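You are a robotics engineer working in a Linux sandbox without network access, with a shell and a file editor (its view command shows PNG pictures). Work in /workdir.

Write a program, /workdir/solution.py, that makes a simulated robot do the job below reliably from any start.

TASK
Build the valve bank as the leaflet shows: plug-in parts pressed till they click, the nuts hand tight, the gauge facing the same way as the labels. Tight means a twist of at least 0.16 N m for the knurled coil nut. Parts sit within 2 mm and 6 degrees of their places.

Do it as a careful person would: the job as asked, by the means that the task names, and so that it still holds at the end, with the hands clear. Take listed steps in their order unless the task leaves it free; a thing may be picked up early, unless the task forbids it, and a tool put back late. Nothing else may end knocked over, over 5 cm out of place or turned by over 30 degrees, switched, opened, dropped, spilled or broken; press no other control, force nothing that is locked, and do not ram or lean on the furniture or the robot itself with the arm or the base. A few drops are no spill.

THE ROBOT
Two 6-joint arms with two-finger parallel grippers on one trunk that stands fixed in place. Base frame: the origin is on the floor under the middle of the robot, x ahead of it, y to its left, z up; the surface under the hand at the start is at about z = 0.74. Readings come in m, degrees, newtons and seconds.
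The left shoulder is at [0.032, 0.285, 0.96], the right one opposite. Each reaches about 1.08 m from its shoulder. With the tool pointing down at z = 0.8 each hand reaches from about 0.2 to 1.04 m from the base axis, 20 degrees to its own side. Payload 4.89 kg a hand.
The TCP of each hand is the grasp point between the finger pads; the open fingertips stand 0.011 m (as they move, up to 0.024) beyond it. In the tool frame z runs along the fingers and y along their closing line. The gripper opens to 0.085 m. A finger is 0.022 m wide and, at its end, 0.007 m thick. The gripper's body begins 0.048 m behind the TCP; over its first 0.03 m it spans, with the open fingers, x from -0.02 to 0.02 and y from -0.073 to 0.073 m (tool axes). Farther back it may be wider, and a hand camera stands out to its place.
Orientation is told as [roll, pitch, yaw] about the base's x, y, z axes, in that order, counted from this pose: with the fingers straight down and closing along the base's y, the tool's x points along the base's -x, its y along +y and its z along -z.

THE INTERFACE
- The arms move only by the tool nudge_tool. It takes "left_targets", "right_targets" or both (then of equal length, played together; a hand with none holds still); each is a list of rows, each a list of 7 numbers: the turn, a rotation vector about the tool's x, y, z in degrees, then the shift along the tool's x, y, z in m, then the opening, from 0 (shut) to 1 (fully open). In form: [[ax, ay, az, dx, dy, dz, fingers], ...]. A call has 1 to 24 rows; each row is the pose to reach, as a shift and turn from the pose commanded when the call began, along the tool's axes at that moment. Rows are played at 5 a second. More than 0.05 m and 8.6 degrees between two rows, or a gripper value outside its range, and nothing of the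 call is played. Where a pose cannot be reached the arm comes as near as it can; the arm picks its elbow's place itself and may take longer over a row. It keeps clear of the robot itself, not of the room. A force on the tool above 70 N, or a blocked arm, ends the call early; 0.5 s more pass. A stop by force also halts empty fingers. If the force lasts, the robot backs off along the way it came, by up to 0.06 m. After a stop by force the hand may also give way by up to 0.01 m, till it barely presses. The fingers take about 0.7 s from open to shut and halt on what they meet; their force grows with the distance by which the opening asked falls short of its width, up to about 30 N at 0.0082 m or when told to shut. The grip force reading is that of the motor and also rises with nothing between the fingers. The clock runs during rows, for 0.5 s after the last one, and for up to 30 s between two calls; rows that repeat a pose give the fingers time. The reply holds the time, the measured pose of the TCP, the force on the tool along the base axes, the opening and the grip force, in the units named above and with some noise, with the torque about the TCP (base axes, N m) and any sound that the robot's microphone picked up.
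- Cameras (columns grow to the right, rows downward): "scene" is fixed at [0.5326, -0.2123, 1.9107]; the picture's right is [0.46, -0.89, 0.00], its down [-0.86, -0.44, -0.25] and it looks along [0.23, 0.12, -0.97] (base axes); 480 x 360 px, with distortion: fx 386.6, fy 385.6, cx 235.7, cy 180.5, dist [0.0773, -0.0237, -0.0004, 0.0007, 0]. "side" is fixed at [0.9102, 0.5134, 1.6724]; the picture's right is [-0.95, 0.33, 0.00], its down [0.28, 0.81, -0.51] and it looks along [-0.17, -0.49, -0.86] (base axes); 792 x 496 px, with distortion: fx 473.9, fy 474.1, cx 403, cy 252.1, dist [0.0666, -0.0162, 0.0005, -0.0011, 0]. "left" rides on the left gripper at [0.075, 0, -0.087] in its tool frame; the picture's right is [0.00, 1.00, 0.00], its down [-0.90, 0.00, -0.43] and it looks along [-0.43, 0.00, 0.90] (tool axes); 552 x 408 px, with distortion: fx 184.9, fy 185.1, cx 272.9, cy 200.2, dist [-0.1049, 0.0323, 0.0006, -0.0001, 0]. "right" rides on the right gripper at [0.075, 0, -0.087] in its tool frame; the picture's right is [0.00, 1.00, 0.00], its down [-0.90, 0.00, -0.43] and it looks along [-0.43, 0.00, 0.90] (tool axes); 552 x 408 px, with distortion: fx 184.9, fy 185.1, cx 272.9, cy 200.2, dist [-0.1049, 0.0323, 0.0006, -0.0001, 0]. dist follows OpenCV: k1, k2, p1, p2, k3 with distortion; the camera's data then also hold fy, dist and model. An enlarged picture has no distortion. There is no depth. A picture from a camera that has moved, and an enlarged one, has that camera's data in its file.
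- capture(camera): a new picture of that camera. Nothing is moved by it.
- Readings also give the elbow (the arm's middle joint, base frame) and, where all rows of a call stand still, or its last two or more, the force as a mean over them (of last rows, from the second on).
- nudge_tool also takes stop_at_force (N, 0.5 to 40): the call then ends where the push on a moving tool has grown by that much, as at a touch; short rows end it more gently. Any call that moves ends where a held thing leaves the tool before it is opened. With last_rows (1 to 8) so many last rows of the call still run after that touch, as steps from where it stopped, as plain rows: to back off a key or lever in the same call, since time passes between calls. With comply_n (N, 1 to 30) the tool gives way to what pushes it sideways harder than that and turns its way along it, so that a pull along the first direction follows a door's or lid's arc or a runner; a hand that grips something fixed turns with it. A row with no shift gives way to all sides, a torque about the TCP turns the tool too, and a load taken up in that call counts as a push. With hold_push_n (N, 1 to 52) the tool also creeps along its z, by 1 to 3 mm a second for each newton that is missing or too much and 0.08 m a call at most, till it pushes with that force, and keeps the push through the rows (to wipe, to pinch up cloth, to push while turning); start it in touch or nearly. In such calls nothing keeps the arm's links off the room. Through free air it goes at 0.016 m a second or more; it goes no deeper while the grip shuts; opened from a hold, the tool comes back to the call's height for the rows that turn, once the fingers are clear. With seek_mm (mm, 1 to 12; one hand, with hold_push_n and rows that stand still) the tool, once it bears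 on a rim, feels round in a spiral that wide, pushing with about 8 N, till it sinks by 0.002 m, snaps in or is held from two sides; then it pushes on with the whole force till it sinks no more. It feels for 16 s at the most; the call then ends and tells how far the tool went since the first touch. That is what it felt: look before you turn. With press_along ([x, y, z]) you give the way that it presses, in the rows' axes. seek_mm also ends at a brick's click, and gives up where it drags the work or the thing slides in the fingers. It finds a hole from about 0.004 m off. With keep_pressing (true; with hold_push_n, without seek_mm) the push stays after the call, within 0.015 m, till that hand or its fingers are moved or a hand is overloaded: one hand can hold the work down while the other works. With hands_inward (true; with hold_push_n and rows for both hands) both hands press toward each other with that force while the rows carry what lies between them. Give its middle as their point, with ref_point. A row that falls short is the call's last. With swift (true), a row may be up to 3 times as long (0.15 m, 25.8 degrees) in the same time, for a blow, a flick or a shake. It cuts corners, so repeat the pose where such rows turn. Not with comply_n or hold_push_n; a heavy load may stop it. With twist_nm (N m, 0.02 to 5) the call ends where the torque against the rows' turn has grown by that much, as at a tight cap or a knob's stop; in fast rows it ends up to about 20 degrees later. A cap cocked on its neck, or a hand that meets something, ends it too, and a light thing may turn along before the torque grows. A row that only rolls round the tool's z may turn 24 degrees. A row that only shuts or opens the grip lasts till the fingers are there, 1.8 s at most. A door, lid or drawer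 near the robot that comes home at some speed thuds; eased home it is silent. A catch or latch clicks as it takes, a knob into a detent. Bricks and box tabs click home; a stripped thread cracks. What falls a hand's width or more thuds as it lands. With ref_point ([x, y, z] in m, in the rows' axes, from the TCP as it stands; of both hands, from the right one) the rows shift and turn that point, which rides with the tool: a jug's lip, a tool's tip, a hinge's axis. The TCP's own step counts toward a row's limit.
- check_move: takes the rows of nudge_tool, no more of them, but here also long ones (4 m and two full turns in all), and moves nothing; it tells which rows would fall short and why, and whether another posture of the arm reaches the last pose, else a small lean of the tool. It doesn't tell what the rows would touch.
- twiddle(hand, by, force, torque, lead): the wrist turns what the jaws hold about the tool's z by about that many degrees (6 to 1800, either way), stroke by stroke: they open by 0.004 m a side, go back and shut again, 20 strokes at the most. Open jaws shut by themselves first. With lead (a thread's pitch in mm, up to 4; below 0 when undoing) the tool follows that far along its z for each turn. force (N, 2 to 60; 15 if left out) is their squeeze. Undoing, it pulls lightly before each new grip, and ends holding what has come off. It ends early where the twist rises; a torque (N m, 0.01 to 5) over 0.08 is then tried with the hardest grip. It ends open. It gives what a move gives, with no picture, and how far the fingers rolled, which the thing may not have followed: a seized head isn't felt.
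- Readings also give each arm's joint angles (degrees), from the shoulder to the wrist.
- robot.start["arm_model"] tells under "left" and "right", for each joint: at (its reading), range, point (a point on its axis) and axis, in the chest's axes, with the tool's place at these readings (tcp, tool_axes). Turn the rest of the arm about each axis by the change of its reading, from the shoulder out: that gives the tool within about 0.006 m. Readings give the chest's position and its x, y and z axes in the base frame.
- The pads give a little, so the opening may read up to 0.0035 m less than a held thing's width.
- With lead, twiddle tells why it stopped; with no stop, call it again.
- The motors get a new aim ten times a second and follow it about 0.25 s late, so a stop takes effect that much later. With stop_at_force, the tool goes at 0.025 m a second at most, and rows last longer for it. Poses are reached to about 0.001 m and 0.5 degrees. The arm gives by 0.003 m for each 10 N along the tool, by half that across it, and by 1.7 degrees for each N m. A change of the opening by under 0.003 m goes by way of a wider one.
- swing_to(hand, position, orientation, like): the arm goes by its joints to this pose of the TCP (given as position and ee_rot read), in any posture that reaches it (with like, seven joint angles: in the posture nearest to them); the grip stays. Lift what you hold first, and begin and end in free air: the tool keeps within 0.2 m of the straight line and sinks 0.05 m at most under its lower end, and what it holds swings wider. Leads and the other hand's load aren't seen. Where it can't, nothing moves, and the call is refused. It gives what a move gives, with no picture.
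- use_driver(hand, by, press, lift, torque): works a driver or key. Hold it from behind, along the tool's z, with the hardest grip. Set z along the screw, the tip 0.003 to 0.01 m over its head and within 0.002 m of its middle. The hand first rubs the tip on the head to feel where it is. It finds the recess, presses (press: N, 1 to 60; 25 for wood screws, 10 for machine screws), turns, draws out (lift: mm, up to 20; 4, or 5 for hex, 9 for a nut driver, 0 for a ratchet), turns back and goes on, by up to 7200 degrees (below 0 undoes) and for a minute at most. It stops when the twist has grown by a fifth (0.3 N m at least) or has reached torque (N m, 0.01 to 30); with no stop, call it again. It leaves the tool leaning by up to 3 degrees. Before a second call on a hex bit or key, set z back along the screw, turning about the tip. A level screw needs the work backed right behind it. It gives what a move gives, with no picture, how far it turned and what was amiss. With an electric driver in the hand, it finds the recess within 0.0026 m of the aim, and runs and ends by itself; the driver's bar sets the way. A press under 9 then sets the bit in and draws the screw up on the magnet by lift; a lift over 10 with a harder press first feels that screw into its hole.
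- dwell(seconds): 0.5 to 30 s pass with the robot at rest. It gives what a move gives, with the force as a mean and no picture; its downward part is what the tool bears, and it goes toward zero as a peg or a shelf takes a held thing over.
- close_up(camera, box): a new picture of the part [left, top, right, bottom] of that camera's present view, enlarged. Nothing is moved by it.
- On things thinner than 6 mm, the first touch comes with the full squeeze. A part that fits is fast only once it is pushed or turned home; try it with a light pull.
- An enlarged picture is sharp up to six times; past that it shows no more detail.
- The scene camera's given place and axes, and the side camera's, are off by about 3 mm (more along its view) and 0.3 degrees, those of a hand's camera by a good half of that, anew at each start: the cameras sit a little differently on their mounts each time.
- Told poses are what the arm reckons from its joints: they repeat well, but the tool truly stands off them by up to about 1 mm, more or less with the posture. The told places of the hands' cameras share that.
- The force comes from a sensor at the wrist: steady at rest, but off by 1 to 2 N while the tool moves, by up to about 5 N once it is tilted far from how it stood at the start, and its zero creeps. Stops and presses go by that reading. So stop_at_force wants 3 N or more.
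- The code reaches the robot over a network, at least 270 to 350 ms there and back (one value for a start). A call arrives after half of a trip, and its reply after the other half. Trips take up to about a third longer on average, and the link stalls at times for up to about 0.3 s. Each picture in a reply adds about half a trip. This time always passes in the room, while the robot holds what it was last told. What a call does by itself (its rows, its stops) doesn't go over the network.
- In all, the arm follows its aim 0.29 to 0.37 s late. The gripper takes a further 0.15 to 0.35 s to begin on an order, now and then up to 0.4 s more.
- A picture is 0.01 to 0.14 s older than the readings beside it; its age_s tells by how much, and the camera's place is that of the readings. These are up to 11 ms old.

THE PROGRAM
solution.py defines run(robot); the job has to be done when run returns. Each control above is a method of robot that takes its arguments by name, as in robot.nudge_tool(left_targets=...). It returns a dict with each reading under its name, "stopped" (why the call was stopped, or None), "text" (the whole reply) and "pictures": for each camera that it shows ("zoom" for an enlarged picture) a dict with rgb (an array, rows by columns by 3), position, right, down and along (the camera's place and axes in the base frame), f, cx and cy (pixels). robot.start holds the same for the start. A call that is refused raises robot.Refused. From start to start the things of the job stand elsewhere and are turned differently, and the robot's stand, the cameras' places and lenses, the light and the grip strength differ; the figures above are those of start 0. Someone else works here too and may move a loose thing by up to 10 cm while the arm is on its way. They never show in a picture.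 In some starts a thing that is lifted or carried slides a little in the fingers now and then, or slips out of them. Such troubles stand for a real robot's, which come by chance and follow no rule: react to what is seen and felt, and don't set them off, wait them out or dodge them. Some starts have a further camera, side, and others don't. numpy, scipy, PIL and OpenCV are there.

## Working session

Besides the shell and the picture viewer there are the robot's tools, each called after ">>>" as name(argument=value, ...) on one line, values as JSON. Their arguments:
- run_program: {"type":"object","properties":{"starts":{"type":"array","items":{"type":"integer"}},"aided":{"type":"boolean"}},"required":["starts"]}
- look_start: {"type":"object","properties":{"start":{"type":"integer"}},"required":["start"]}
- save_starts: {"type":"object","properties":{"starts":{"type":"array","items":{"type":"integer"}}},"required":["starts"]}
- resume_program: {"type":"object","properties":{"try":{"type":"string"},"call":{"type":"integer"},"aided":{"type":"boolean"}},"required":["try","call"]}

Start 0 reads:
time: 0.0
left_position: [0.6592, 0.1592, 1.039]
left_ee_rot: [0.0, 0.0, -0.1]
left_wrist_force: [0.0, 0.0, 0.0]
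left_ft_torque: [0.0, 0.0, 0.0]
left_finger_gap: 0.0851
left_gripper_force: 0.0
left_joint angles: [11.7, 21.3, 0.0, 79.7, 101.0, 90.0, 11.6]
left_elbow: [0.2101, 0.3822, 1.3562]
right_position: [0.6673, -0.3372, 1.0546]
right_ee_rot: [0.0, 0.0, -0.1]
right_wrist_force: [0.0, 0.0, 0.0]
right_ft_torque: [0.0, 0.0, 0.0]
right_finger_gap: 0.0851
right_gripper_force: 0.1
right_joint angles: [-4.8, 15.4, 0.0, 85.3, 100.7, 90.0, -4.8]
right_elbow: [0.173, -0.4229, 1.37]
chest position: [-0.0001, 0.0001, 0.96]
chest axes: [[1.0, -0.0004, 0.0], [0.0004, 1.0, 0.0], [0.0, 0.0, 1.0]]
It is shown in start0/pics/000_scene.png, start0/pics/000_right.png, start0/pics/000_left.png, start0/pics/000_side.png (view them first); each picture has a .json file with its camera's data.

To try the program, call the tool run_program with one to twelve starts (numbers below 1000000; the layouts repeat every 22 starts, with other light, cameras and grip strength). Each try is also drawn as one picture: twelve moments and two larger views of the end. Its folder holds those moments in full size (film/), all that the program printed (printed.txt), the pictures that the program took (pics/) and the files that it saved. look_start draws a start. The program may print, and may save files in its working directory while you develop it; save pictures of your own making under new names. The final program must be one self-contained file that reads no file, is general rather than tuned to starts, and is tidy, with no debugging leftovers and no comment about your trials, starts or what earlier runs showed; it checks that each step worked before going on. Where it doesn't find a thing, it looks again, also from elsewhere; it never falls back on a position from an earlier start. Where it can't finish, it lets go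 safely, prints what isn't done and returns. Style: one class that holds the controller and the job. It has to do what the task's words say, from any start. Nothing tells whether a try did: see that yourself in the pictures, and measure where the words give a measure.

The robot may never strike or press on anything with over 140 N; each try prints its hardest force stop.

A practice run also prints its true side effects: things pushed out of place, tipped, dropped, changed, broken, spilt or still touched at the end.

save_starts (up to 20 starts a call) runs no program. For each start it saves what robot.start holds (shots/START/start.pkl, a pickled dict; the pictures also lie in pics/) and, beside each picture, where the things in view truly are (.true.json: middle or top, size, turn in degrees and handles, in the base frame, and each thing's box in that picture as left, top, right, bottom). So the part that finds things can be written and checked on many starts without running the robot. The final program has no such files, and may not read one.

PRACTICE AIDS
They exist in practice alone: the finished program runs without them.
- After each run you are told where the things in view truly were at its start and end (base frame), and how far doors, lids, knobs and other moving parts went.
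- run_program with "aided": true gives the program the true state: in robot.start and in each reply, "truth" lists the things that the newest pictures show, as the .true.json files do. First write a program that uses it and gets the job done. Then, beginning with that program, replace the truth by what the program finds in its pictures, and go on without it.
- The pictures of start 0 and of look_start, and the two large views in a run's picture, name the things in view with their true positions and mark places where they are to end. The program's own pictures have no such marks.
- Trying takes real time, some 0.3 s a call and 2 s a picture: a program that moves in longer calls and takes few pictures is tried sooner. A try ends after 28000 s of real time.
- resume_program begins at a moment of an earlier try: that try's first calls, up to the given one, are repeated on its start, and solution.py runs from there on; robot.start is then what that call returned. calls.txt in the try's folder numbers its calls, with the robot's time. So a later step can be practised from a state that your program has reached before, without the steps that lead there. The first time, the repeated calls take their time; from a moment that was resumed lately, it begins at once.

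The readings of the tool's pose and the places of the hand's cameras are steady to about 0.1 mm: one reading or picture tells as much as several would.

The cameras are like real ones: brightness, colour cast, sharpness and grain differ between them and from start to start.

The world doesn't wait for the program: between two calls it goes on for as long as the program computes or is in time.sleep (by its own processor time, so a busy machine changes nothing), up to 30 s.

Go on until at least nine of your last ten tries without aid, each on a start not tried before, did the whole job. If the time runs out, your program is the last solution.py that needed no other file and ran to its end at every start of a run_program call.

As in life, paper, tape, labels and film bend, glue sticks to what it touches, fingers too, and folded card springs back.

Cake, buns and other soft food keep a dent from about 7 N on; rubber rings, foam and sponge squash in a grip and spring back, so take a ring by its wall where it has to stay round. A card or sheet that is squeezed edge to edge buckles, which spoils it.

```bash
cd /workdir; ls -laR . | head -50; nproc; free -g; python3 -c "import cv2, numpy, scipy; print(cv2.__version__, numpy.__version__, scipy.__version__)"; python3 --version; pip list 2>/dev/null
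```

```text
.:
total 16
drwxr-xr-x  4 agent agent 4096 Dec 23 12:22 .
drwxr-xr-x 22 root  root  4096 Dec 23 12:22 ..
drwxr-xr-x  2 agent agent 4096 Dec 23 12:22 pics
drwxr-xr-x  3 agent agent 4096 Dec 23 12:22 start0

./pics:
total 8
drwxr-xr-x 2 agent agent 4096 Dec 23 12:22 .
drwxr-xr-x 4 agent agent 4096 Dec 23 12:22 ..

./start0:
total 12
drwxr-xr-x 3 agent agent 4096 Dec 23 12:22 .
drwxr-xr-x 4 agent agent 4096 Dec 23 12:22 ..
drwxr-xr-x 2 agent agent 4096 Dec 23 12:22 pics

./start0/pics:
total 1508
drwxr-xr-x 2 agent agent   4096 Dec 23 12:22 .
drwxr-xr-x 3 agent agent   4096 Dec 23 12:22 ..
-rw-r--r-- 1 agent agent    274 Jan  1  1970 000_left.json
-rw-r--r-- 1 agent agent 295619 Jan  1  1970 000_left.png
-rw-r--r-- 1 agent agent    275 Jan  1  1970 000_right.json
-rw-r--r-- 1 agent agent 326149 Jan  1  1970 000_right.png
-rw-r--r-- 1 agent agent    277 Jan  1  1970 000_scene.json
-rw-r--r-- 1 agent agent 273500 Jan  1  1970 000_scene.png
-rw-r--r-- 1 agent agent    277 Jan  1  1970 000_side.json
-rw-r--r-- 1 agent agent 616950 Jan  1  1970 000_side.png
2
               total        used        free      shared  buff/cache   available
Mem:               3           0           3           0           0           3
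Swap:              0           0           0
4.12.0 2.3.5 1.16.1
Python 3.13.15
```

View /workdir/start0/pics/000_scene.png

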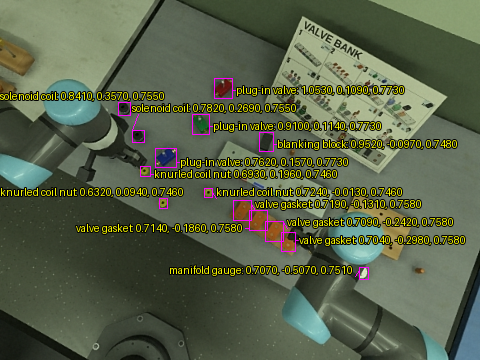

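View /workdir/start0/pics/000_side.png

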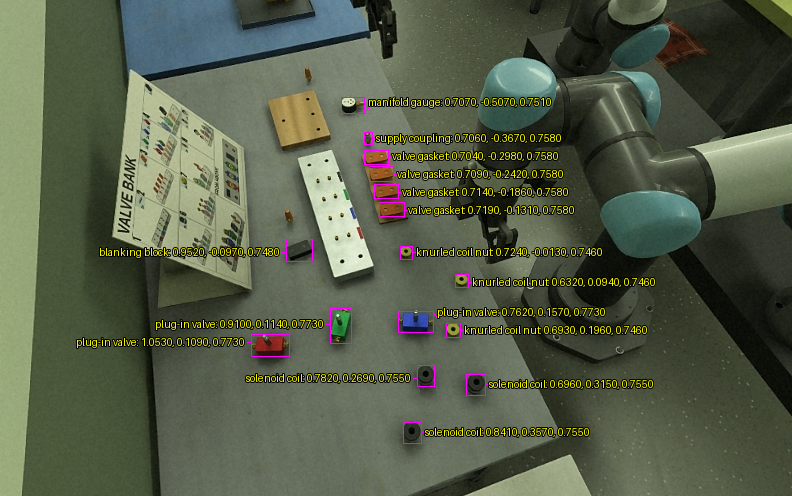

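View /workdir/start0/pics/000_left.png

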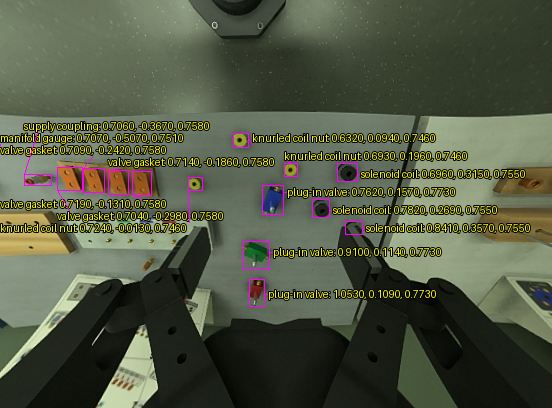

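View /workdir/start0/pics/000_right.png

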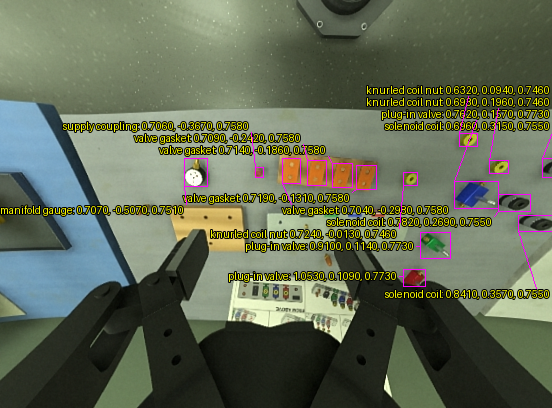

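>>> save_starts(starts=[0,1,2,3,4,5,6,7,8,9,10,11])

```text
shots/0: start.pkl, pics/000_scene.true.json, pics/000_right.true.json, pics/000_left.true.json, pics/000_side.true.json
shots/1: start.pkl, pics/000_scene.true.json, pics/000_right.true.json, pics/000_left.true.json, pics/000_side.true.json
shots/2: start.pkl, pics/000_scene.true.json, pics/000_right.true.json, pics/000_left.true.json, pics/000_side.true.json
shots/3: start.pkl, pics/000_scene.true.json, pics/000_right.true.json, pics/000_left.true.json, pics/000_side.true.json
shots/4: start.pkl, pics/000_scene.true.json, pics/000_right.true.json, pics/000_left.true.json, pics/000_side.true.json
shots/5: start.pkl, pics/000_scene.true.json, pics/000_right.true.json, pics/000_left.true.json, pics/000_side.true.json
shots/6: start.pkl, pics/000_scene.true.json, pics/000_right.true.json, pics/000_left.true.json, pics/000_side.true.json
shots/7: start.pkl, pics/000_scene.true.json, pics/000_right.true.json, pics/000_left.true.json, pics/000_side.true.json
shots/8: start.pkl, pics/000_scene.true.json, pics/000_right.true.json, pics/000_left.true.json, pics/000_side.true.json
shots/9: start.pkl, pics/000_scene.true.json, pics/000_right.true.json, pics/000_left.true.json, pics/000_side.true.json
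shots/10: start.pkl, pics/000_scene.true.json, pics/000_right.true.json, pics/000_left.true.json, pics/000_side.true.json
shots/11: start.pkl, pics/000_scene.true.json, pics/000_right.true.json, pics/000_left.true.json, pics/000_side.true.json
```

```bash
cd /workdir; cat start0/pics/*.json; ls -R shots | head -40
```

```text
{"position": [0.5836, 0.1601, 1.1262], "right": [0.0002, 1.0, 0.0013], "down": [0.9024, -0.0007, 0.4308], "along": [0.4308, 0.0011, -0.9024], "f": 184.9, "cx": 272.9, "cy": 200.2, "fy": 185.1, "dist": [-0.1049, 0.0323, 0.0006, -0.0001, 0], "model": "radial", "age_s": 0.044}{"position": [0.5911, -0.3363, 1.1425], "right": [0.0005, 1.0, 0.0011], "down": [0.9023, -0.0009, 0.4311], "along": [0.4311, 0.0008, -0.9023], "f": 184.9, "cx": 272.9, "cy": 200.2, "fy": 185.1, "dist": [-0.1049, 0.0323, 0.0006, -0.0001, 0], "model": "radial", "age_s": 0.047}{"position": [0.5326, -0.2123, 1.9107], "right": [0.4584, -0.8887, 0.0], "down": [-0.8595, -0.4434, -0.2543], "along": [0.226, 0.1166, -0.9671], "f": 386.6, "cx": 235.7, "cy": 180.5, "fy": 385.6, "dist": [0.0773, -0.0237, -0.0004, 0.0007, 0], "model": "radial", "age_s": 0.031}{"position": [0.9102, 0.5134, 1.6724], "right": [-0.9456, 0.3253, 0.0], "down": [0.2789, 0.8107, -0.5148], "along": [-0.1674, -0.4868, -0.8573], "f": 473.9, "cx": 403.0, "cy": 252.1, "fy": 474.1, "dist": [0.0666, -0.0162, 0.0005, -0.0011, 0], "model": "radial", "age_s": 0.022}shots:
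0
1
10
11
2
3
4
5
6
7
8
9

shots/0:
pics
start.pkl

shots/0/pics:
000_left.json
000_left.png
000_left.true.json
000_right.json
000_right.png
000_right.true.json
000_scene.json
000_scene.png
000_scene.true.json
000_side.json
000_side.png
000_side.true.json

shots/1:
pics
start.pkl

shots/1/pics:
000_left.json
000_left.png
000_left.true.json
```

>>> save_starts(starts=[12,13,14,15,16,17,18,19,20,21])

```text
shots/12: start.pkl, pics/000_scene.true.json, pics/000_right.true.json, pics/000_left.true.json, pics/000_side.true.json
shots/13: start.pkl, pics/000_scene.true.json, pics/000_right.true.json, pics/000_left.true.json, pics/000_side.true.json
shots/14: start.pkl, pics/000_scene.true.json, pics/000_right.true.json, pics/000_left.true.json, pics/000_side.true.json
shots/15: start.pkl, pics/000_scene.true.json, pics/000_right.true.json, pics/000_left.true.json, pics/000_side.true.json
shots/16: start.pkl, pics/000_scene.true.json, pics/000_right.true.json, pics/000_left.true.json, pics/000_side.true.json
shots/17: start.pkl, pics/000_scene.true.json, pics/000_right.true.json, pics/000_left.true.json, pics/000_side.true.json
shots/18: start.pkl, pics/000_scene.true.json, pics/000_right.true.json, pics/000_left.true.json, pics/000_side.true.json
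shots/19: start.pkl, pics/000_scene.true.json, pics/000_right.true.json, pics/000_left.true.json, pics/000_side.true.json
shots/20: start.pkl, pics/000_scene.true.json, pics/000_right.true.json, pics/000_left.true.json, pics/000_side.true.json
shots/21: start.pkl, pics/000_scene.true.json, pics/000_right.true.json, pics/000_left.true.json, pics/000_side.true.json
```

```bash
cd /workdir; cat shots/0/pics/000_side.true.json; echo; python3 -c "
import pickle
s=pickle.load(open('shots/0/start.pkl','rb'))
for k,v in s.items():
    if k=='pictures':
        for c,p in v.items(): print(c,{a:(b.shape if hasattr(b,'shape') else b) for a,b in p.items()})
    else: print(k,repr(v))
"
```

```text
{"time_s": 0.0, "things": [{"name": "valve gasket", "centre": [0.719, -0.131, 0.758], "size": [0.032, 0.054, 0.003], "yaw": -95.0, "tilt": 0, "foot_top_z": [0.757, 0.76], "box": [379, 202, 404, 216]}, {"name": "valve gasket", "centre": [0.714, -0.186, 0.758], "size": [0.032, 0.054, 0.003], "yaw": -95.0, "tilt": 0, "foot_top_z": [0.757, 0.76], "box": [374, 184, 398, 198]}, {"name": "valve gasket", "centre": [0.709, -0.242, 0.758], "size": [0.032, 0.054, 0.003], "yaw": -95.0, "tilt": 0, "foot_top_z": [0.757, 0.76], "box": [369, 166, 393, 181]}, {"name": "valve gasket", "centre": [0.704, -0.298, 0.758], "size": [0.032, 0.054, 0.003], "yaw": -95.0, "tilt": 0, "foot_top_z": [0.757, 0.76], "box": [364, 150, 388, 164]}, {"name": "solenoid coil", "centre": [0.782, 0.269, 0.755], "size": [0.032, 0.032, 0.03], "yaw": 180.0, "tilt": 0, "foot_top_z": [0.74, 0.77], "box": [417, 365, 434, 386]}, {"name": "solenoid coil", "centre": [0.841, 0.357, 0.755], "size": [0.032, 0.032, 0.03], "yaw": -130.0, "tilt": 0, "foot_top_z": [0.74, 0.77], "box": [403, 422, 421, 443]}, {"name": "solenoid coil", "centre":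 [0.696, 0.315, 0.755], "size": [0.032, 0.032, 0.03], "yaw": -6.0, "tilt": 0, "foot_top_z": [0.74, 0.77], "box": [466, 374, 485, 395]}, {"name": "plug-in valve", "centre": [1.053, 0.109, 0.773], "size": [0.03, 0.072, 0.067], "yaw": 73.0, "tilt": 0, "foot_top_z": [0.74, 0.807], "box": [251, 334, 289, 356]}, {"name": "plug-in valve", "centre": [0.762, 0.157, 0.773], "size": [0.03, 0.072, 0.067], "yaw": -112.0, "tilt": 0, "foot_top_z": [0.74, 0.807], "box": [398, 311, 433, 332]}, {"name": "plug-in valve", "centre": [0.91, 0.114, 0.773], "size": [0.03, 0.072, 0.067], "yaw": -29.0, "tilt": 0, "foot_top_z": [0.74, 0.807], "box": [330, 308, 351, 343]}, {"name": "knurled coil nut", "centre": [0.693, 0.196, 0.746], "size": [0.026, 0.026, 0.012], "yaw": 97.0, "tilt": 0, "foot_top_z": [0.74, 0.752], "box": [446, 323, 460, 337]}, {"name": "knurled coil nut", "centre": [0.724, -0.013, 0.746], "size": [0.026, 0.026, 0.012], "yaw": 51.0, "tilt": 0, "foot_top_z": [0.74, 0.752], "box": [400, 246, 412, 259]}, {"name": "knurled coil nut", "centre": [0.632, 0.094, 0.746], "size": [0.026, 0.026, 0.012], "yaw": 91.0, "tilt": 0, "foot_top_z": [0.74, 0.752], "box": [455, 274, 468, 287]}, {"name": "blanking block", "centre": [0.952, -0.097, 0.748], "size": [0.03, 0.052, 0.016], "yaw": 97.0, "tilt": 0, "foot_top_z": [0.74, 0.756], "box": [286, 239, 312, 261]}, {"name": "manifold gauge", "centre": [0.707, -0.507, 0.751], "size": [0.042, 0.022, 0.063], "yaw": -107.0, "tilt": 90, "foot_top_z": [0.74, 0.762], "box": [341, 97, 364, 113]}, {"name": "supply coupling", "centre": [0.706, -0.367, 0.758], "size": [0.019, 0.016, 0.036], "yaw": 118.0, "tilt": 0, "foot_top_z": [0.74, 0.776], "box": [364, 132, 372, 144]}]}
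stopped None
text 'time: 0.0\nleft_position: [0.6592, 0.1592, 1.039]\nleft_ee_rot: [0.0, 0.0, -0.1]\nleft_wrist_force: [0.0, 0.0, 0.0]\nleft_ft_torque: [0.0, 0.0, 0.0]\nleft_finger_gap: 0.0851\nleft_gripper_force: 0.0\nleft_joint angles: [11.7, 21.3, 0.0, 79.7, 101.0, 90.0, 11.6]\nleft_elbow: [0.2101, 0.3822, 1.3562]\nright_position: [0.6673, -0.3372, 1.0546]\nright_ee_rot: [0.0, 0.0, -0.1]\nright_wrist_force: [0.0, 0.0, 0.0]\nright_ft_torque: [0.0, 0.0, 0.0]\nright_finger_gap: 0.0851\nright_gripper_force: 0.1\nright_joint angles: [-4.8, 15.4, 0.0, 85.3, 100.7, 90.0, -4.8]\nright_elbow: [0.173, -0.4229, 1.37]\nchest position: [-0.0001, 0.0001, 0.96]\nchest axes: [[1.0, -0.0004, 0.0], [0.0004, 1.0, 0.0], [0.0, 0.0, 1.0]]'
time 0.0
left_position [0.6592, 0.1592, 1.039]
left_ee_rot [0.0, 0.0, -0.1]
left_wrist_force [0.0, 0.0, 0.0]
left_ft_torque [0.0, 0.0, 0.0]
left_finger_gap 0.0851
left_gripper_force 0.0
left_joint angles [11.7, 21.3, 0.0, 79.7, 101.0, 90.0, 11.6]
left_elbow [0.2101, 0.3822, 1.3562]
right_position [0.6673, -0.3372, 1.0546]
right_ee_rot [0.0, 0.0, -0.1]
right_wrist_force [0.0, 0.0, 0.0]
right_ft_torque [0.0, 0.0, 0.0]
right_finger_gap 0.0851
right_gripper_force 0.1
right_joint angles [-4.8, 15.4, 0.0, 85.3, 100.7, 90.0, -4.8]
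right_elbow [0.173, -0.4229, 1.37]
chest position [-0.0001, 0.0001, 0.96]
chest axes [[1.0, -0.0004, 0.0], [0.0004, 1.0, 0.0], [0.0, 0.0, 1.0]]
scene {'position': (3,), 'right': (3,), 'down': (3,), 'along': (3,), 'f': 386.6, 'cx': 235.7, 'cy': 180.5, 'fy': 385.6, 'dist': (5,), 'model': 'radial', 'age_s': 0.031, 'rgb': (360, 480, 3)}
right {'position': (3,), 'right': (3,), 'down': (3,), 'along': (3,), 'f': 184.9, 'cx': 272.9, 'cy': 200.2, 'fy': 185.1, 'dist': (5,), 'model': 'radial', 'age_s': 0.047, 'rgb': (408, 552, 3)}
left {'position': (3,), 'right': (3,), 'down': (3,), 'along': (3,), 'f': 184.9, 'cx': 272.9, 'cy': 200.2, 'fy': 185.1, 'dist': (5,), 'model': 'radial', 'age_s': 0.044, 'rgb': (408, 552, 3)}
side {'position': (3,), 'right': (3,), 'down': (3,), 'along': (3,), 'f': 473.9, 'cx': 403.0, 'cy': 252.1, 'fy': 474.1, 'dist': (5,), 'model': 'radial', 'age_s': 0.022, 'rgb': (496, 792, 3)}
arm_model {'left': {'at': [11.66, 21.33, 0.0, 79.67, 101.0, 89.99, 11.63], 'range': [[-170.0, 170.0], [-95.0, 112.0], [0.0, 0.0], [2.0, 164.0], [-66.0, 273.0], [-170.0, 170.0], [-175.0, 175.0]], 'point': [[0.06, 0.42, 0.0], [0.0321, 0.2848, 0.0], [0.0321, 0.2848, 0.0], [0.21, 0.3819, 0.3959], [0.5869, 0.3041, 0.321], [0.5612, 0.1798, 0.321], [0.6591, 0.1595, 0.221]], 'axis': [[0.0, 0.0, -1.0], [0.2021, 0.9794, 0.0], [0.0, 0.0, 0.0], [0.2021, 0.9794, 0.0], [-0.2021, -0.9794, 0.0], [0.9794, -0.2021, -0.0001], [0.0001, 0.0002, 1.0]], 'slides': [False, False, False, False, False, False, False], 'tcp': [0.6591, 0.1595, 0.079], 'tool_axes': [[-1.0, 0.0005, 0.0001], [0.0005, 1.0, -0.0002], [-0.0001, -0.0002, -1.0]]}, 'right': {'at': [-4.85, 15.42, 0.0, 85.32, 100.74, 90.01, -4.82], 'range': [[-170.0, 170.0], [-95.0, 112.0], [0.0, 0.0], [2.0, 164.0], [-66.0, 273.0], [-170.0, 170.0], [-175.0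, 175.0]], 'point': [[0.06, -0.42, 0.0], [0.0717, -0.2825, 0.0], [0.0717, -0.2825, 0.0], [0.1732, -0.4226, 0.4097], [0.557, -0.4551, 0.3367], [0.5677, -0.3286, 0.3367], [0.6673, -0.3371, 0.2367]], 'axis': [[0.0, 0.0, 1.0], [0.0845, 0.9964, 0.0], [0.0, 0.0, 0.0], [0.0845, 0.9964, 0.0], [-0.0845, -0.9964, 0.0], [-0.9964, 0.0845, -0.0001], [0.0, -0.0002, -1.0]], 'slides': [False, False, False, False, False, False, False], 'tcp': [0.6674, -0.3371, 0.0946], 'tool_axes': [[-1.0, 0.0006, 0.0], [0.0006, 1.0, -0.0002], [0.0, -0.0002, -1.0]]}}
```

```bash
cd /workdir; cat > montage.py <<'E'
import pickle, numpy as np, cv2, sys
ims=[]
for i in range(22):
    s=pickle.load(open(f'shots/{i}/start.pkl','rb'))
    print(i, list(s['pictures']), s['left_position'], s['right_position'], s['left_ee_rot'], s['right_ee_rot'],s['chest position'], s['pictures']['scene']['position'], s['pictures']['scene']['f'], s['pictures']['left']['f'], s['pictures']['left']['rgb'].shape, s['pictures']['scene']['rgb'].shape)
    im=s['pictures']['scene']['rgb'][:,:,::-1].copy()
    im=cv2.resize(im,(480,360))
    cv2.putText(im,str(i),(5,25),0,0.8,(0,255,255),2)
    ims.append(im)
ims+= [np.zeros_like(ims[0])]*2
for k in range(2):
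    m=np.vstack([np.hstack(ims[k*12+r*4:k*12+r*4+4]) for r in range(3)])
    cv2.imwrite(f'm_scene{k}.png',m)
E
python3 montage.py
```

```text
0 ['scene', 'right', 'left', 'side'] [0.6592, 0.1592, 1.039] [0.6673, -0.3372, 1.0546] [0.0, 0.0, -0.1] [0.0, 0.0, -0.1] [-0.0001, 0.0001, 0.96] [ 0.5326 -0.2123  1.9107] 386.6 184.9 (408, 552, 3) (360, 480, 3)
1 ['scene', 'right', 'left', 'side'] [0.5133, 0.2256, 1.0425] [0.5105, -0.2313, 1.0821] [0.0, 0.0, 0.0] [0.0, 0.0, -0.1] [0.0, -0.0001, 0.9601] [0.5019 0.0469 1.8237] 400.5 184.9 (408, 552, 3) (360, 480, 3)
2 ['scene', 'right', 'left', 'side'] [0.5094, 0.2343, 1.0621] [0.5315, -0.178, 1.0768] [0.0, -0.1, 0.0] [0.0, 0.0, 0.0] [-0.0, 0.0001, 0.96] [ 0.6197 -0.0688  1.8267] 398.4 184.9 (408, 552, 3) (360, 480, 3)
3 ['scene', 'right', 'left', 'side'] [0.6895, 0.3462, 1.0028] [0.6716, -0.3294, 1.0431] [0.0, 0.0, 0.0] [0.0, 0.0, -0.1] [0.0001, -0.0001, 0.9601] [ 0.6077 -0.0646  1.9239] 373.8 184.9 (408, 552, 3) (360, 480, 3)
4 ['scene', 'right', 'left', 'side'] [0.608, 0.3194, 1.0381] [0.584, -0.2084, 1.0948] [0.0, -0.1, 0.0] [0.0, 0.0, -0.1] [0.0001, 0.0001, 0.9599] [ 0.5945 -0.0543  1.8699] 347.1 184.9 (408, 552, 3) (360, 480, 3)
5 ['scene', 'right', 'left', 'side'] [0.5324, 0.2997, 0.9937] [0.6077, -0.2186, 1.0031] [0.0, 0.0, 0.0] [0.0, 0.0, 0.0] [0.0001, -0.0003, 0.9601] [ 0.6065 -0.2952  1.8216] 297.4 184.9 (408, 552, 3) (360, 480, 3)
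6 ['scene', 'right', 'left', 'side'] [0.5367, 0.3106, 1.0565] [0.5986, -0.1937, 1.0334] [0.0, 0.0, 0.0] [0.0, 0.0, 0.0] [0.0002, 0.0, 0.96] [0.4846 0.1344 1.8597] 427.6 184.9 (408, 552, 3) (360, 480, 3)
7 ['scene', 'right', 'left', 'side'] [0.674, 0.1633, 0.9972] [0.6039, -0.3052, 1.0553] [0.0, 0.0, -0.1] [0.0, 0.0, -0.1] [-0.0001, 0.0, 0.96] [ 0.3327 -0.0428  2.1713] 474.2 184.9 (408, 552, 3) (360, 480, 3)
8 ['scene', 'right', 'left', 'side'] [0.5324, 0.1756, 1.0722] [0.6758, -0.3889, 1.0218] [0.0, -0.1, -0.1] [-0.1, 0.0, 0.0] [-0.0002, 0.0, 0.9601] [ 0.4807 -0.037   1.7776] 363.2 184.9 (408, 552, 3) (360, 480, 3)
9 ['scene', 'right', 'left', 'side'] [0.5998, 0.3156, 1.0352] [0.5883, -0.285, 1.0275] [0.0, 0.0, -0.1] [-0.1, 0.0, 0.0] [0.0001, -0.0001, 0.9601] [0.5448 0.2759 1.7846] 423.0 184.9 (408, 552, 3) (360, 480, 3)
10 ['scene', 'right', 'left', 'side'] [0.6447, 0.1407, 1.032] [0.6555, -0.359, 0.9945] [0.0, -0.1, -0.1] [0.0, 0.0, 0.1] [-0.0, 0.0001, 0.9598] [ 0.5192 -0.2057  1.8695] 373.6 184.9 (408, 552, 3) (360, 480, 3)
11 ['scene', 'right', 'left', 'side'] [0.6651, 0.3373, 1.0514] [0.5814, -0.3174, 1.0425] [0.0, 0.0, 0.0] [0.0, 0.0, 0.0] [0.0001, -0.0001, 0.96] [0.4495 0.0054 1.8715] 420.7 184.9 (408, 552, 3) (360, 480, 3)
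12 ['scene', 'right', 'left', 'side'] [0.6078, 0.2313, 0.9861] [0.6788, -0.2621, 1.025] [0.0, 0.0, 0.0] [0.0, 0.1, -0.1] [-0.0001, 0.0, 0.9601] [0.9452 0.0133 1.8999] 385.3 184.9 (408, 552, 3) (360, 480, 3)
13 ['scene', 'right', 'left', 'side'] [0.5479, 0.1178, 1.021] [0.7042, -0.3813, 1.003] [0.0, 0.0, 0.0] [-0.1, -0.1, 0.0] [-0.0001, -0.0001, 0.9599] [ 0.309  -0.0163  2.2014] 474.2 184.9 (408, 552, 3) (360, 480, 3)
14 ['scene', 'right', 'left', 'side'] [0.5494, 0.1114, 1.0023] [0.6242, -0.4528, 1.0618] [0.0, 0.0, -0.1] [0.0, 0.0, -0.1] [-0.0001, 0.0001, 0.9601] [0.5139 0.1194 1.8427] 298.7 184.9 (408, 552, 3) (360, 480, 3)
15 ['scene', 'right', 'left', 'side'] [0.6595, 0.1693, 1.0208] [0.6789, -0.3547, 0.9946] [0.0, 0.0, -0.1] [-0.2, -0.1, 0.0] [0.0, -0.0001, 0.96] [0.5468 0.0109 1.8787] 333.3 184.9 (408, 552, 3) (360, 480, 3)
16 ['scene', 'right', 'left', 'side'] [0.5921, 0.28, 0.9975] [0.6404, -0.2934, 1.0246] [0.0, 0.1, 0.0] [0.0, 0.0, 0.0] [-0.0, 0.0001, 0.9599] [ 0.5546 -0.1766  1.969 ] 356.3 184.9 (408, 552, 3) (360, 480, 3)
17 ['scene', 'right', 'left', 'side'] [0.5807, 0.1576, 1.0245] [0.5629, -0.3299, 0.9937] [0.0, 0.0, 0.0] [0.0, -0.1, 0.0] [-0.0, 0.0, 0.96] [0.5752 0.0994 1.8291] 317.0 184.9 (408, 552, 3) (360, 480, 3)
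18 ['scene', 'right', 'left', 'side'] [0.5376, 0.1591, 1.0381] [0.5484, -0.3315, 1.0571] [0.0, 0.0, 0.0] [0.0, 0.0, 0.0] [-0.0001, 0.0001, 0.96] [ 0.5278 -0.1468  1.8032] 365.5 184.9 (408, 552, 3) (360, 480, 3)
19 ['scene', 'right', 'left', 'side'] [0.5675, 0.2323, 1.0213] [0.6377, -0.3322, 1.0043] [0.0, 0.0, 0.0] [0.1, -0.1, 0.0] [0.0001, -0.0, 0.9601] [ 0.6126 -0.1264  1.9265] 372.5 184.9 (408, 552, 3) (360, 480, 3)
20 ['scene', 'right', 'left', 'side'] [0.6326, 0.2777, 1.0463] [0.6925, -0.3706, 1.059] [0.1, 0.1, -0.1] [-0.2, -0.1, 0.0] [-0.0001, 0.0001, 0.9603] [0.489  0.0132 1.8482] 358.0 184.9 (408, 552, 3) (360, 480, 3)
21 ['scene', 'right', 'left', 'side'] [0.7019, 0.2889, 1.0159] [0.4928, -0.2658, 1.0832] [0.0, 0.0, -0.1] [0.0, 0.0, 0.0] [0.0001, -0.0001, 0.9599] [ 0.2244 -0.0786  2.1742] 474.2 184.9 (408, 552, 3) (360, 480, 3)
```

View /workdir/m_scene0.png

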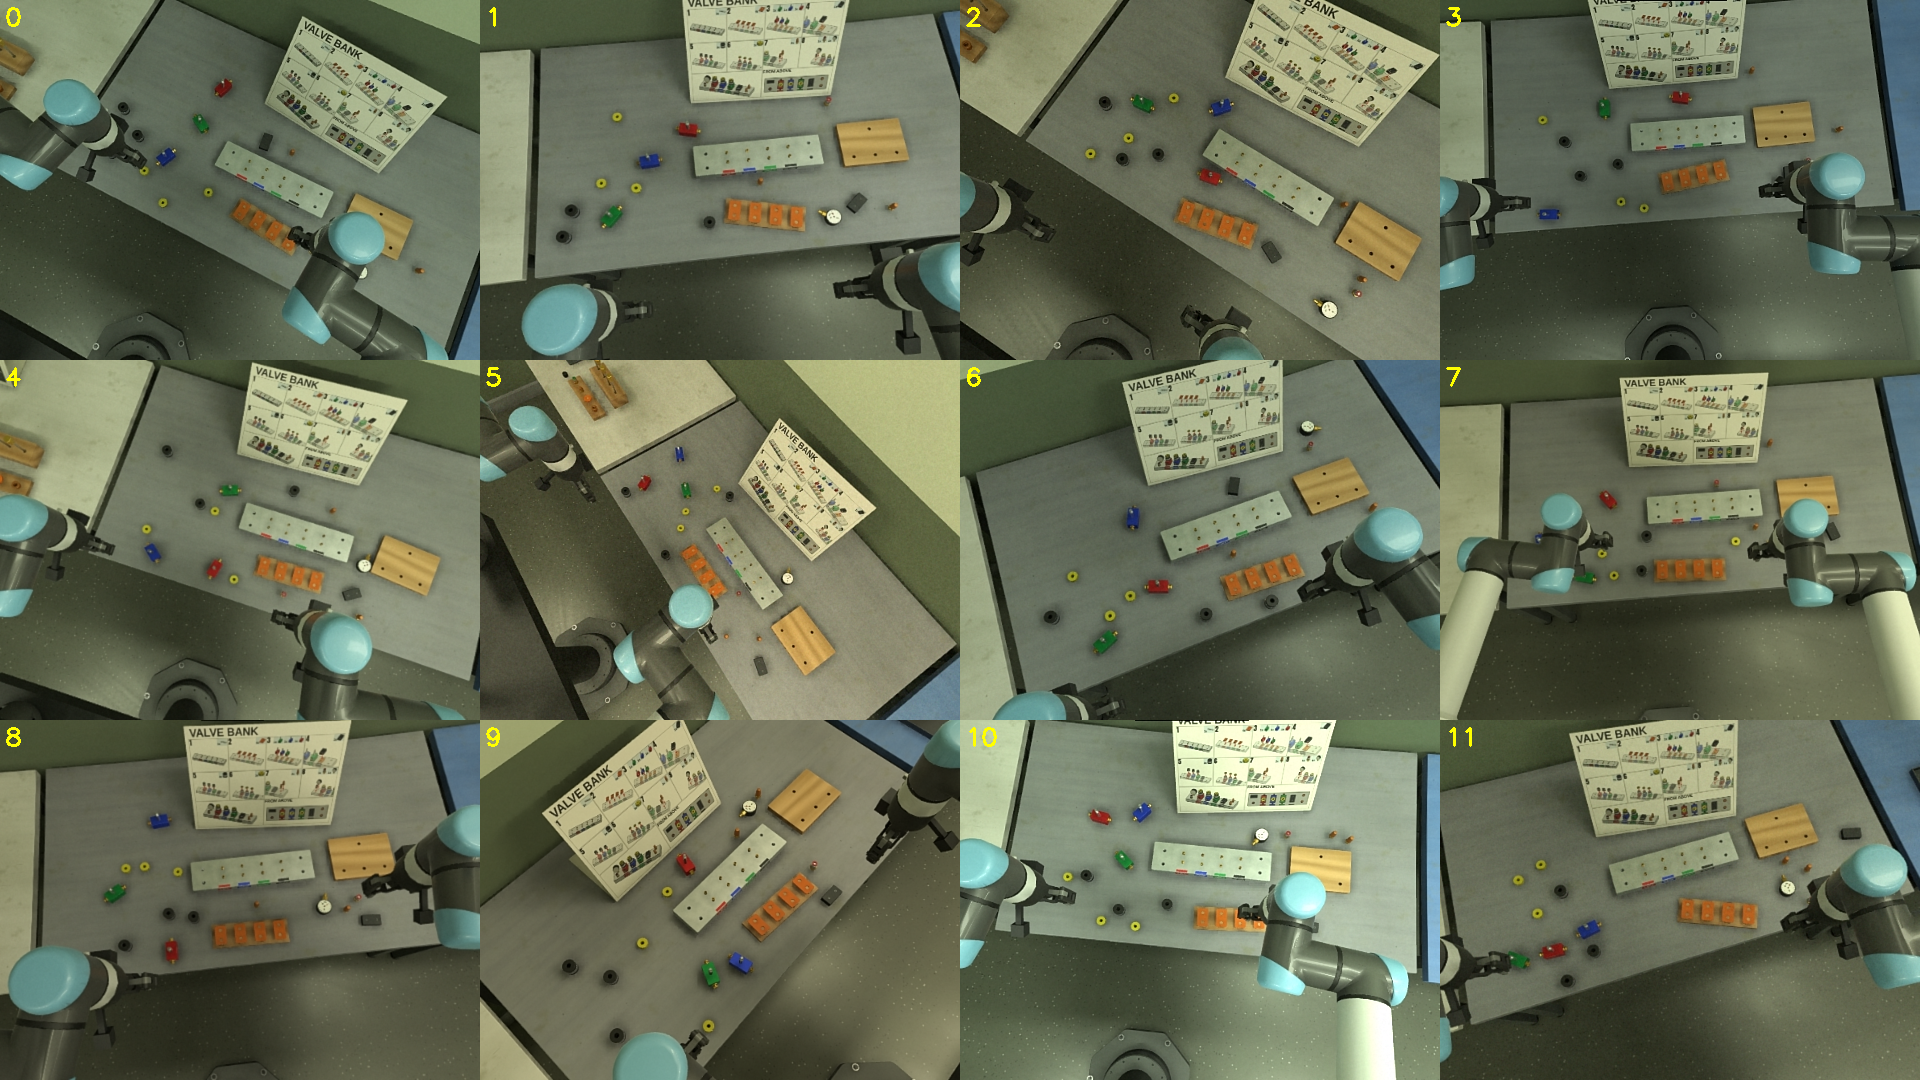

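View /workdir/m_scene1.png

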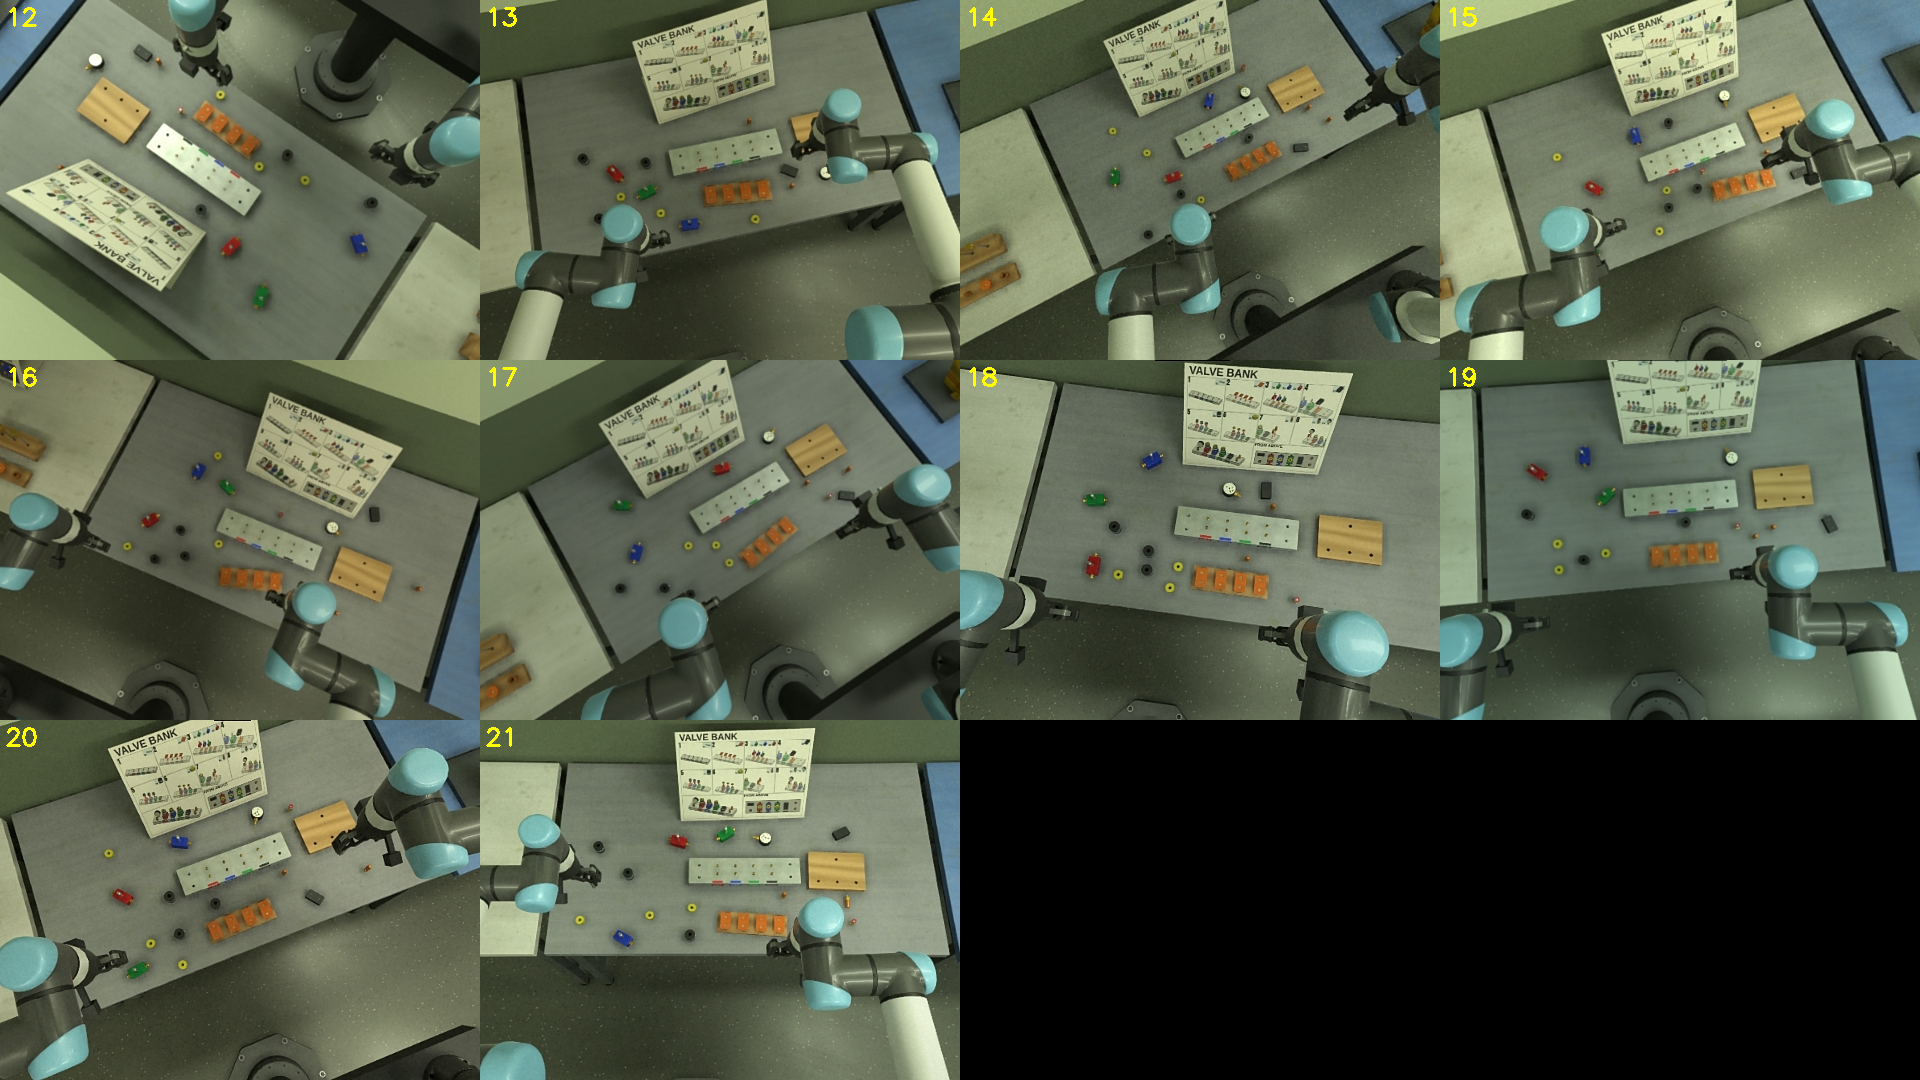

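```bash
cd /workdir; cat > solution.py <<'E'
import numpy as np
def run(robot):
    r=robot.close_up(camera="scene", box=[185,0,345,105])
    print(r['text']); print({k:v for k,v in r['pictures']['zoom'].items() if k!='rgb'}, r['pictures']['zoom']['rgb'].shape)
    r=robot.close_up(camera="scene", box=[190,5,270,65])
    r=robot.close_up(camera="scene", box=[260,5,340,65])
    r=robot.close_up(camera="scene", box=[190,50,270,110])
    r=robot.close_up(camera="scene", box=[260,50,340,110])
    r=robot.close_up(camera="scene", box=[200,110,330,200])
    r=robot.close_up(camera="scene", box=[320,110,400,230])
    print(r['text']); print({k:v for k,v in r['pictures']['zoom'].items() if k!='rgb'}, r['pictures']['zoom']['rgb'].shape)
E
python3 - <<'E'
import json,glob
for i in range(22):
    T={}
    for f in glob.glob(f'/workdir/shots/{i}/pics/*.true.json'):
        for t in json.load(open(f))['things']:
            T[(t['name'],tuple(t['centre']))]=t
    print(i,len(T))
    for k,t in sorted(T.items()):
        if t['name'] in('manifold gauge','supply coupling','blanking block') or t['tilt']!=0 or t['name'] not in ('valve gasket','solenoid coil','plug-in valve','knurled coil nut'):
            print('   ',t['name'],t['centre'],t['size'],t['yaw'],t['tilt'])
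E
```

```text
0 16
    blanking block [0.952, -0.097, 0.748] [0.03, 0.052, 0.016] 97.0 0
    manifold gauge [0.707, -0.507, 0.751] [0.042, 0.022, 0.063] -107.0 90
    supply coupling [0.706, -0.367, 0.758] [0.019, 0.016, 0.036] 118.0 0
1 16
    blanking block [0.738, -0.373, 0.748] [0.03, 0.052, 0.016] -139.0 0
    manifold gauge [0.709, -0.291, 0.751] [0.042, 0.022, 0.063] 150.0 90
    supply coupling [1.048, -0.348, 0.758] [0.019, 0.016, 0.036] 135.0 0
2 16
    blanking block [0.734, -0.235, 0.748] [0.03, 0.052, 0.016] -26.0 0
    manifold gauge [0.689, -0.416, 0.751] [0.042, 0.022, 0.063] 180.0 90
    supply coupling [0.762, -0.465, 0.758] [0.019, 0.016, 0.036] 174.0 0
3 16
    blanking block [0.746, -0.429, 0.748] [0.03, 0.052, 0.016] -92.0 0
    manifold gauge [0.714, -0.406, 0.757] [0.042, 0.022, 0.063] -139.0 65
    supply coupling [0.783, -0.485, 0.758] [0.019, 0.016, 0.036] 47.0 0
4 16
    blanking block [0.717, -0.396, 0.748] [0.03, 0.052, 0.016] -147.0 0
    manifold gauge [0.825, -0.409, 0.751] [0.042, 0.022, 0.063] 80.0 90
    supply coupling [0.648, -0.191, 0.758] [0.019, 0.016, 0.036] -158.0 0
5 16
    blanking block [0.693, -0.44, 0.748] [0.03, 0.052, 0.016] -16.0 0
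    manifold gauge [0.955, -0.255, 0.751] [0.042, 0.022, 0.063] 131.0 90
    supply coupling [0.768, -0.209, 0.758] [0.019, 0.016, 0.036] -46.0 0
6 16
    blanking block [1.012, -0.192, 0.748] [0.03, 0.052, 0.016] -120.0 0
    manifold gauge [1.109, -0.487, 0.751] [0.042, 0.022, 0.063] -26.0 90
    supply coupling [1.048, -0.452, 0.758] [0.019, 0.016, 0.036] -155.0 0
7 16
    blanking block [0.742, -0.561, 0.748] [0.03, 0.052, 0.016] -73.0 0
    manifold gauge [0.7, -0.374, 0.751] [0.042, 0.022, 0.063] 127.0 90
    supply coupling [0.927, -0.217, 0.758] [0.019, 0.016, 0.036] 35.0 0
8 16
    blanking block [0.665, -0.441, 0.748] [0.03, 0.052, 0.016] 175.0 0
    manifold gauge [0.727, -0.317, 0.751] [0.042, 0.022, 0.063] 74.0 90
    supply coupling [0.731, -0.412, 0.758] [0.019, 0.016, 0.036] 99.0 0
9 16
    blanking block [0.619, -0.262, 0.748] [0.03, 0.052, 0.016] -1.0 0
    manifold gauge [0.961, -0.312, 0.751] [0.042, 0.022, 0.063] 177.0 90
    supply coupling [0.707, -0.294, 0.758] [0.019, 0.016, 0.036] -48.0 0
10 16
    blanking block [0.681, -0.527, 0.748] [0.03, 0.052, 0.016] -1.0 0
    manifold gauge [0.944, -0.36, 0.751] [0.042, 0.022, 0.063] -128.0 90
    supply coupling [0.959, -0.444, 0.758] [0.019, 0.016, 0.036] -124.0 0
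11 16
    blanking block [0.842, -0.641, 0.748] [0.03, 0.052, 0.016] -15.0 0
    manifold gauge [0.746, -0.403, 0.751] [0.042, 0.022, 0.063] 88.0 90
    supply coupling [0.683, -0.448, 0.758] [0.019, 0.016, 0.036] 99.0 0
12 16
    blanking block [0.66, -0.539, 0.748] [0.03, 0.052, 0.016] -1.0 0
    manifold gauge [0.775, -0.64, 0.751] [0.042, 0.022, 0.063] 77.0 90
    supply coupling [0.743, -0.332, 0.758] [0.019, 0.016, 0.036] -150.0 0
13 16
    blanking block [0.747, -0.359, 0.748] [0.03, 0.052, 0.016] 145.0 0
    manifold gauge [0.712, -0.481, 0.751] [0.042, 0.022, 0.063] 2.0 90
    supply coupling [0.688, -0.617, 0.758] [0.019, 0.016, 0.036] -72.0 0
14 16
    blanking block [0.645, -0.398, 0.748] [0.03, 0.052, 0.016] 156.0 0
    manifold gauge [0.947, -0.318, 0.751] [0.042, 0.022, 0.063] 98.0 90
    supply coupling [1.03, -0.359, 0.758] [0.019, 0.016, 0.036] 175.0 0
15 16
    blanking block [0.652, -0.484, 0.748] [0.03, 0.052, 0.016] 0.0 0
    manifold gauge [0.995, -0.353, 0.751] [0.042, 0.022, 0.063] -102.0 90
    supply coupling [0.774, -0.177, 0.758] [0.019, 0.016, 0.036] 163.0 0
16 16
    blanking block [1.08, -0.479, 0.748] [0.03, 0.052, 0.016] -67.0 0
    manifold gauge [0.971, -0.368, 0.751] [0.042, 0.022, 0.063] -19.0 90
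    supply coupling [0.946, -0.177, 0.758] [0.019, 0.016, 0.036] -135.0 0
17 16
    blanking block [0.661, -0.493, 0.748] [0.03, 0.052, 0.016] 140.0 0
    manifold gauge [0.996, -0.393, 0.751] [0.042, 0.022, 0.063] 26.0 90
    supply coupling [0.689, -0.435, 0.758] [0.019, 0.016, 0.036] 9.0 0
18 16
    blanking block [0.985, -0.298, 0.748] [0.03, 0.052, 0.016] 95.0 0
    manifold gauge [0.967, -0.195, 0.751] [0.042, 0.022, 0.063] -27.0 90
    supply coupling [0.662, -0.407, 0.758] [0.019, 0.016, 0.036] -44.0 0
19 16
    blanking block [0.777, -0.634, 0.748] [0.03, 0.052, 0.016] 110.0 0
    manifold gauge [1.029, -0.344, 0.751] [0.042, 0.022, 0.063] 115.0 90
    supply coupling [0.795, -0.341, 0.758] [0.019, 0.016, 0.036] 41.0 0
20 16
    blanking block [0.657, -0.318, 0.748] [0.03, 0.052, 0.016] -53.0 0
    manifold gauge [0.981, -0.252, 0.751] [0.042, 0.022, 0.063] -124.0 90
    supply coupling [0.963, -0.364, 0.758] [0.019, 0.016, 0.036] 153.0 0
21 16
    blanking block [0.994, -0.497, 0.748] [0.03, 0.052, 0.016] 26.0 0
    manifold gauge [0.973, -0.233, 0.751] [0.042, 0.022, 0.063] 171.0 90
    supply coupling [0.676, -0.503, 0.758] [0.019, 0.016, 0.036] -65.0 0
```

>>> run_program(starts=[21])

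```text
start 21: the program ran to its end; ended at 4 s after 7 calls; force stops 0; side effects: none; picture: runs/003_start21/film.png
truly, at the start (base frame, m): valve gasket middle [0.682, -0.108, 0.758], turned -94.0 degrees; valve gasket middle [0.678, -0.164, 0.758], turned -94.0 degrees; valve gasket middle [0.674, -0.22, 0.758], turned -94.0 degrees; valve gasket middle [0.67, -0.276, 0.758], turned -94.0 degrees; solenoid coil middle [0.842, 0.206, 0.755], turned -172.0 degrees; solenoid coil middle [0.634, 0.002, 0.755], turned 146.0 degrees; solenoid coil middle [0.939, 0.308, 0.755], turned 94.0 degrees; plug-in valve middle [0.961, 0.046, 0.773], turned -17.0 degrees; plug-in valve middle [0.626, 0.209, 0.773], turned -29.0 degrees; plug-in valve middle [0.988, -0.11, 0.773], turned 33.0 degrees; knurled coil nut middle [0.728, -0.002, 0.746], turned 143.0 degrees; knurled coil nut middle [0.687, 0.348, 0.746], turned -112.0 degrees; knurled coil nut middle [0.702, 0.131, 0.746], turned -22.0 degrees; blanking block middle [0.994, -0.497, 0.748], turned 26.0 degrees; manifold gauge middle [0.973, -0.233, 0.751], turned 171.0 degrees; supply coupling middle [0.676, -0.503, 0.758], turned -65.0 degrees
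truly, at the end (base frame, m): valve gasket middle [0.682, -0.108, 0.758], turned -94.0 degrees; valve gasket middle [0.678, -0.164, 0.758], turned -94.0 degrees; valve gasket middle [0.674, -0.22, 0.758], turned -94.0 degrees; valve gasket middle [0.67, -0.276, 0.758], turned -94.0 degrees; solenoid coil middle [0.842, 0.206, 0.755], turned -172.0 degrees; solenoid coil middle [0.634, 0.002, 0.755], turned 146.0 degrees; solenoid coil middle [0.939, 0.308, 0.755], turned 94.0 degrees; plug-in valve middle [0.961, 0.046, 0.773], turned -17.0 degrees; plug-in valve middle [0.626, 0.209, 0.773], turned -29.0 degrees; plug-in valve middle [0.988, -0.11, 0.773], turned 33.0 degrees; knurled coil nut middle [0.728, -0.002, 0.746], turned 143.0 degrees; knurled coil nut middle [0.687, 0.348, 0.746], turned -112.0 degrees; knurled coil nut middle [0.702, 0.131, 0.746], turned -22.0 degrees; blanking block middle [0.994, -0.497, 0.748], turned 26.0 degrees; manifold gauge middle [0.973, -0.233, 0.751], turned 171.0 degrees; supply coupling middle [0.676, -0.503, 0.758], turned -65.0 degrees
3.02 times; it has an f, cx and cy of its own
{'position': array([ 0.2244, -0.0786,  2.1742]), 'right': array([-0.0036, -1.    ,  0.    ]), 'down': array([-0.9346,  0.0034, -0.3557]), 'along': array([ 0.3557, -0.0013, -0.9346]), 'f': 1430.2, 'cx': 152.4, 'cy': 541.3, 'age_s': 0.032} (358, 480, 3)
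2.99 times; it has an f, cx and cy of its own
{'position': array([ 0.2244, -0.0786,  2.1742]), 'right': array([-0.0036, -1.    ,  0.    ]), 'down': array([-0.9346,  0.0034, -0.3557]), 'along': array([ 0.3557, -0.0013, -0.9346]), 'f': 1418.6, 'cx': -129.1, 'cy': 210.4, 'age_s': 0.038} (358, 480, 3)
```

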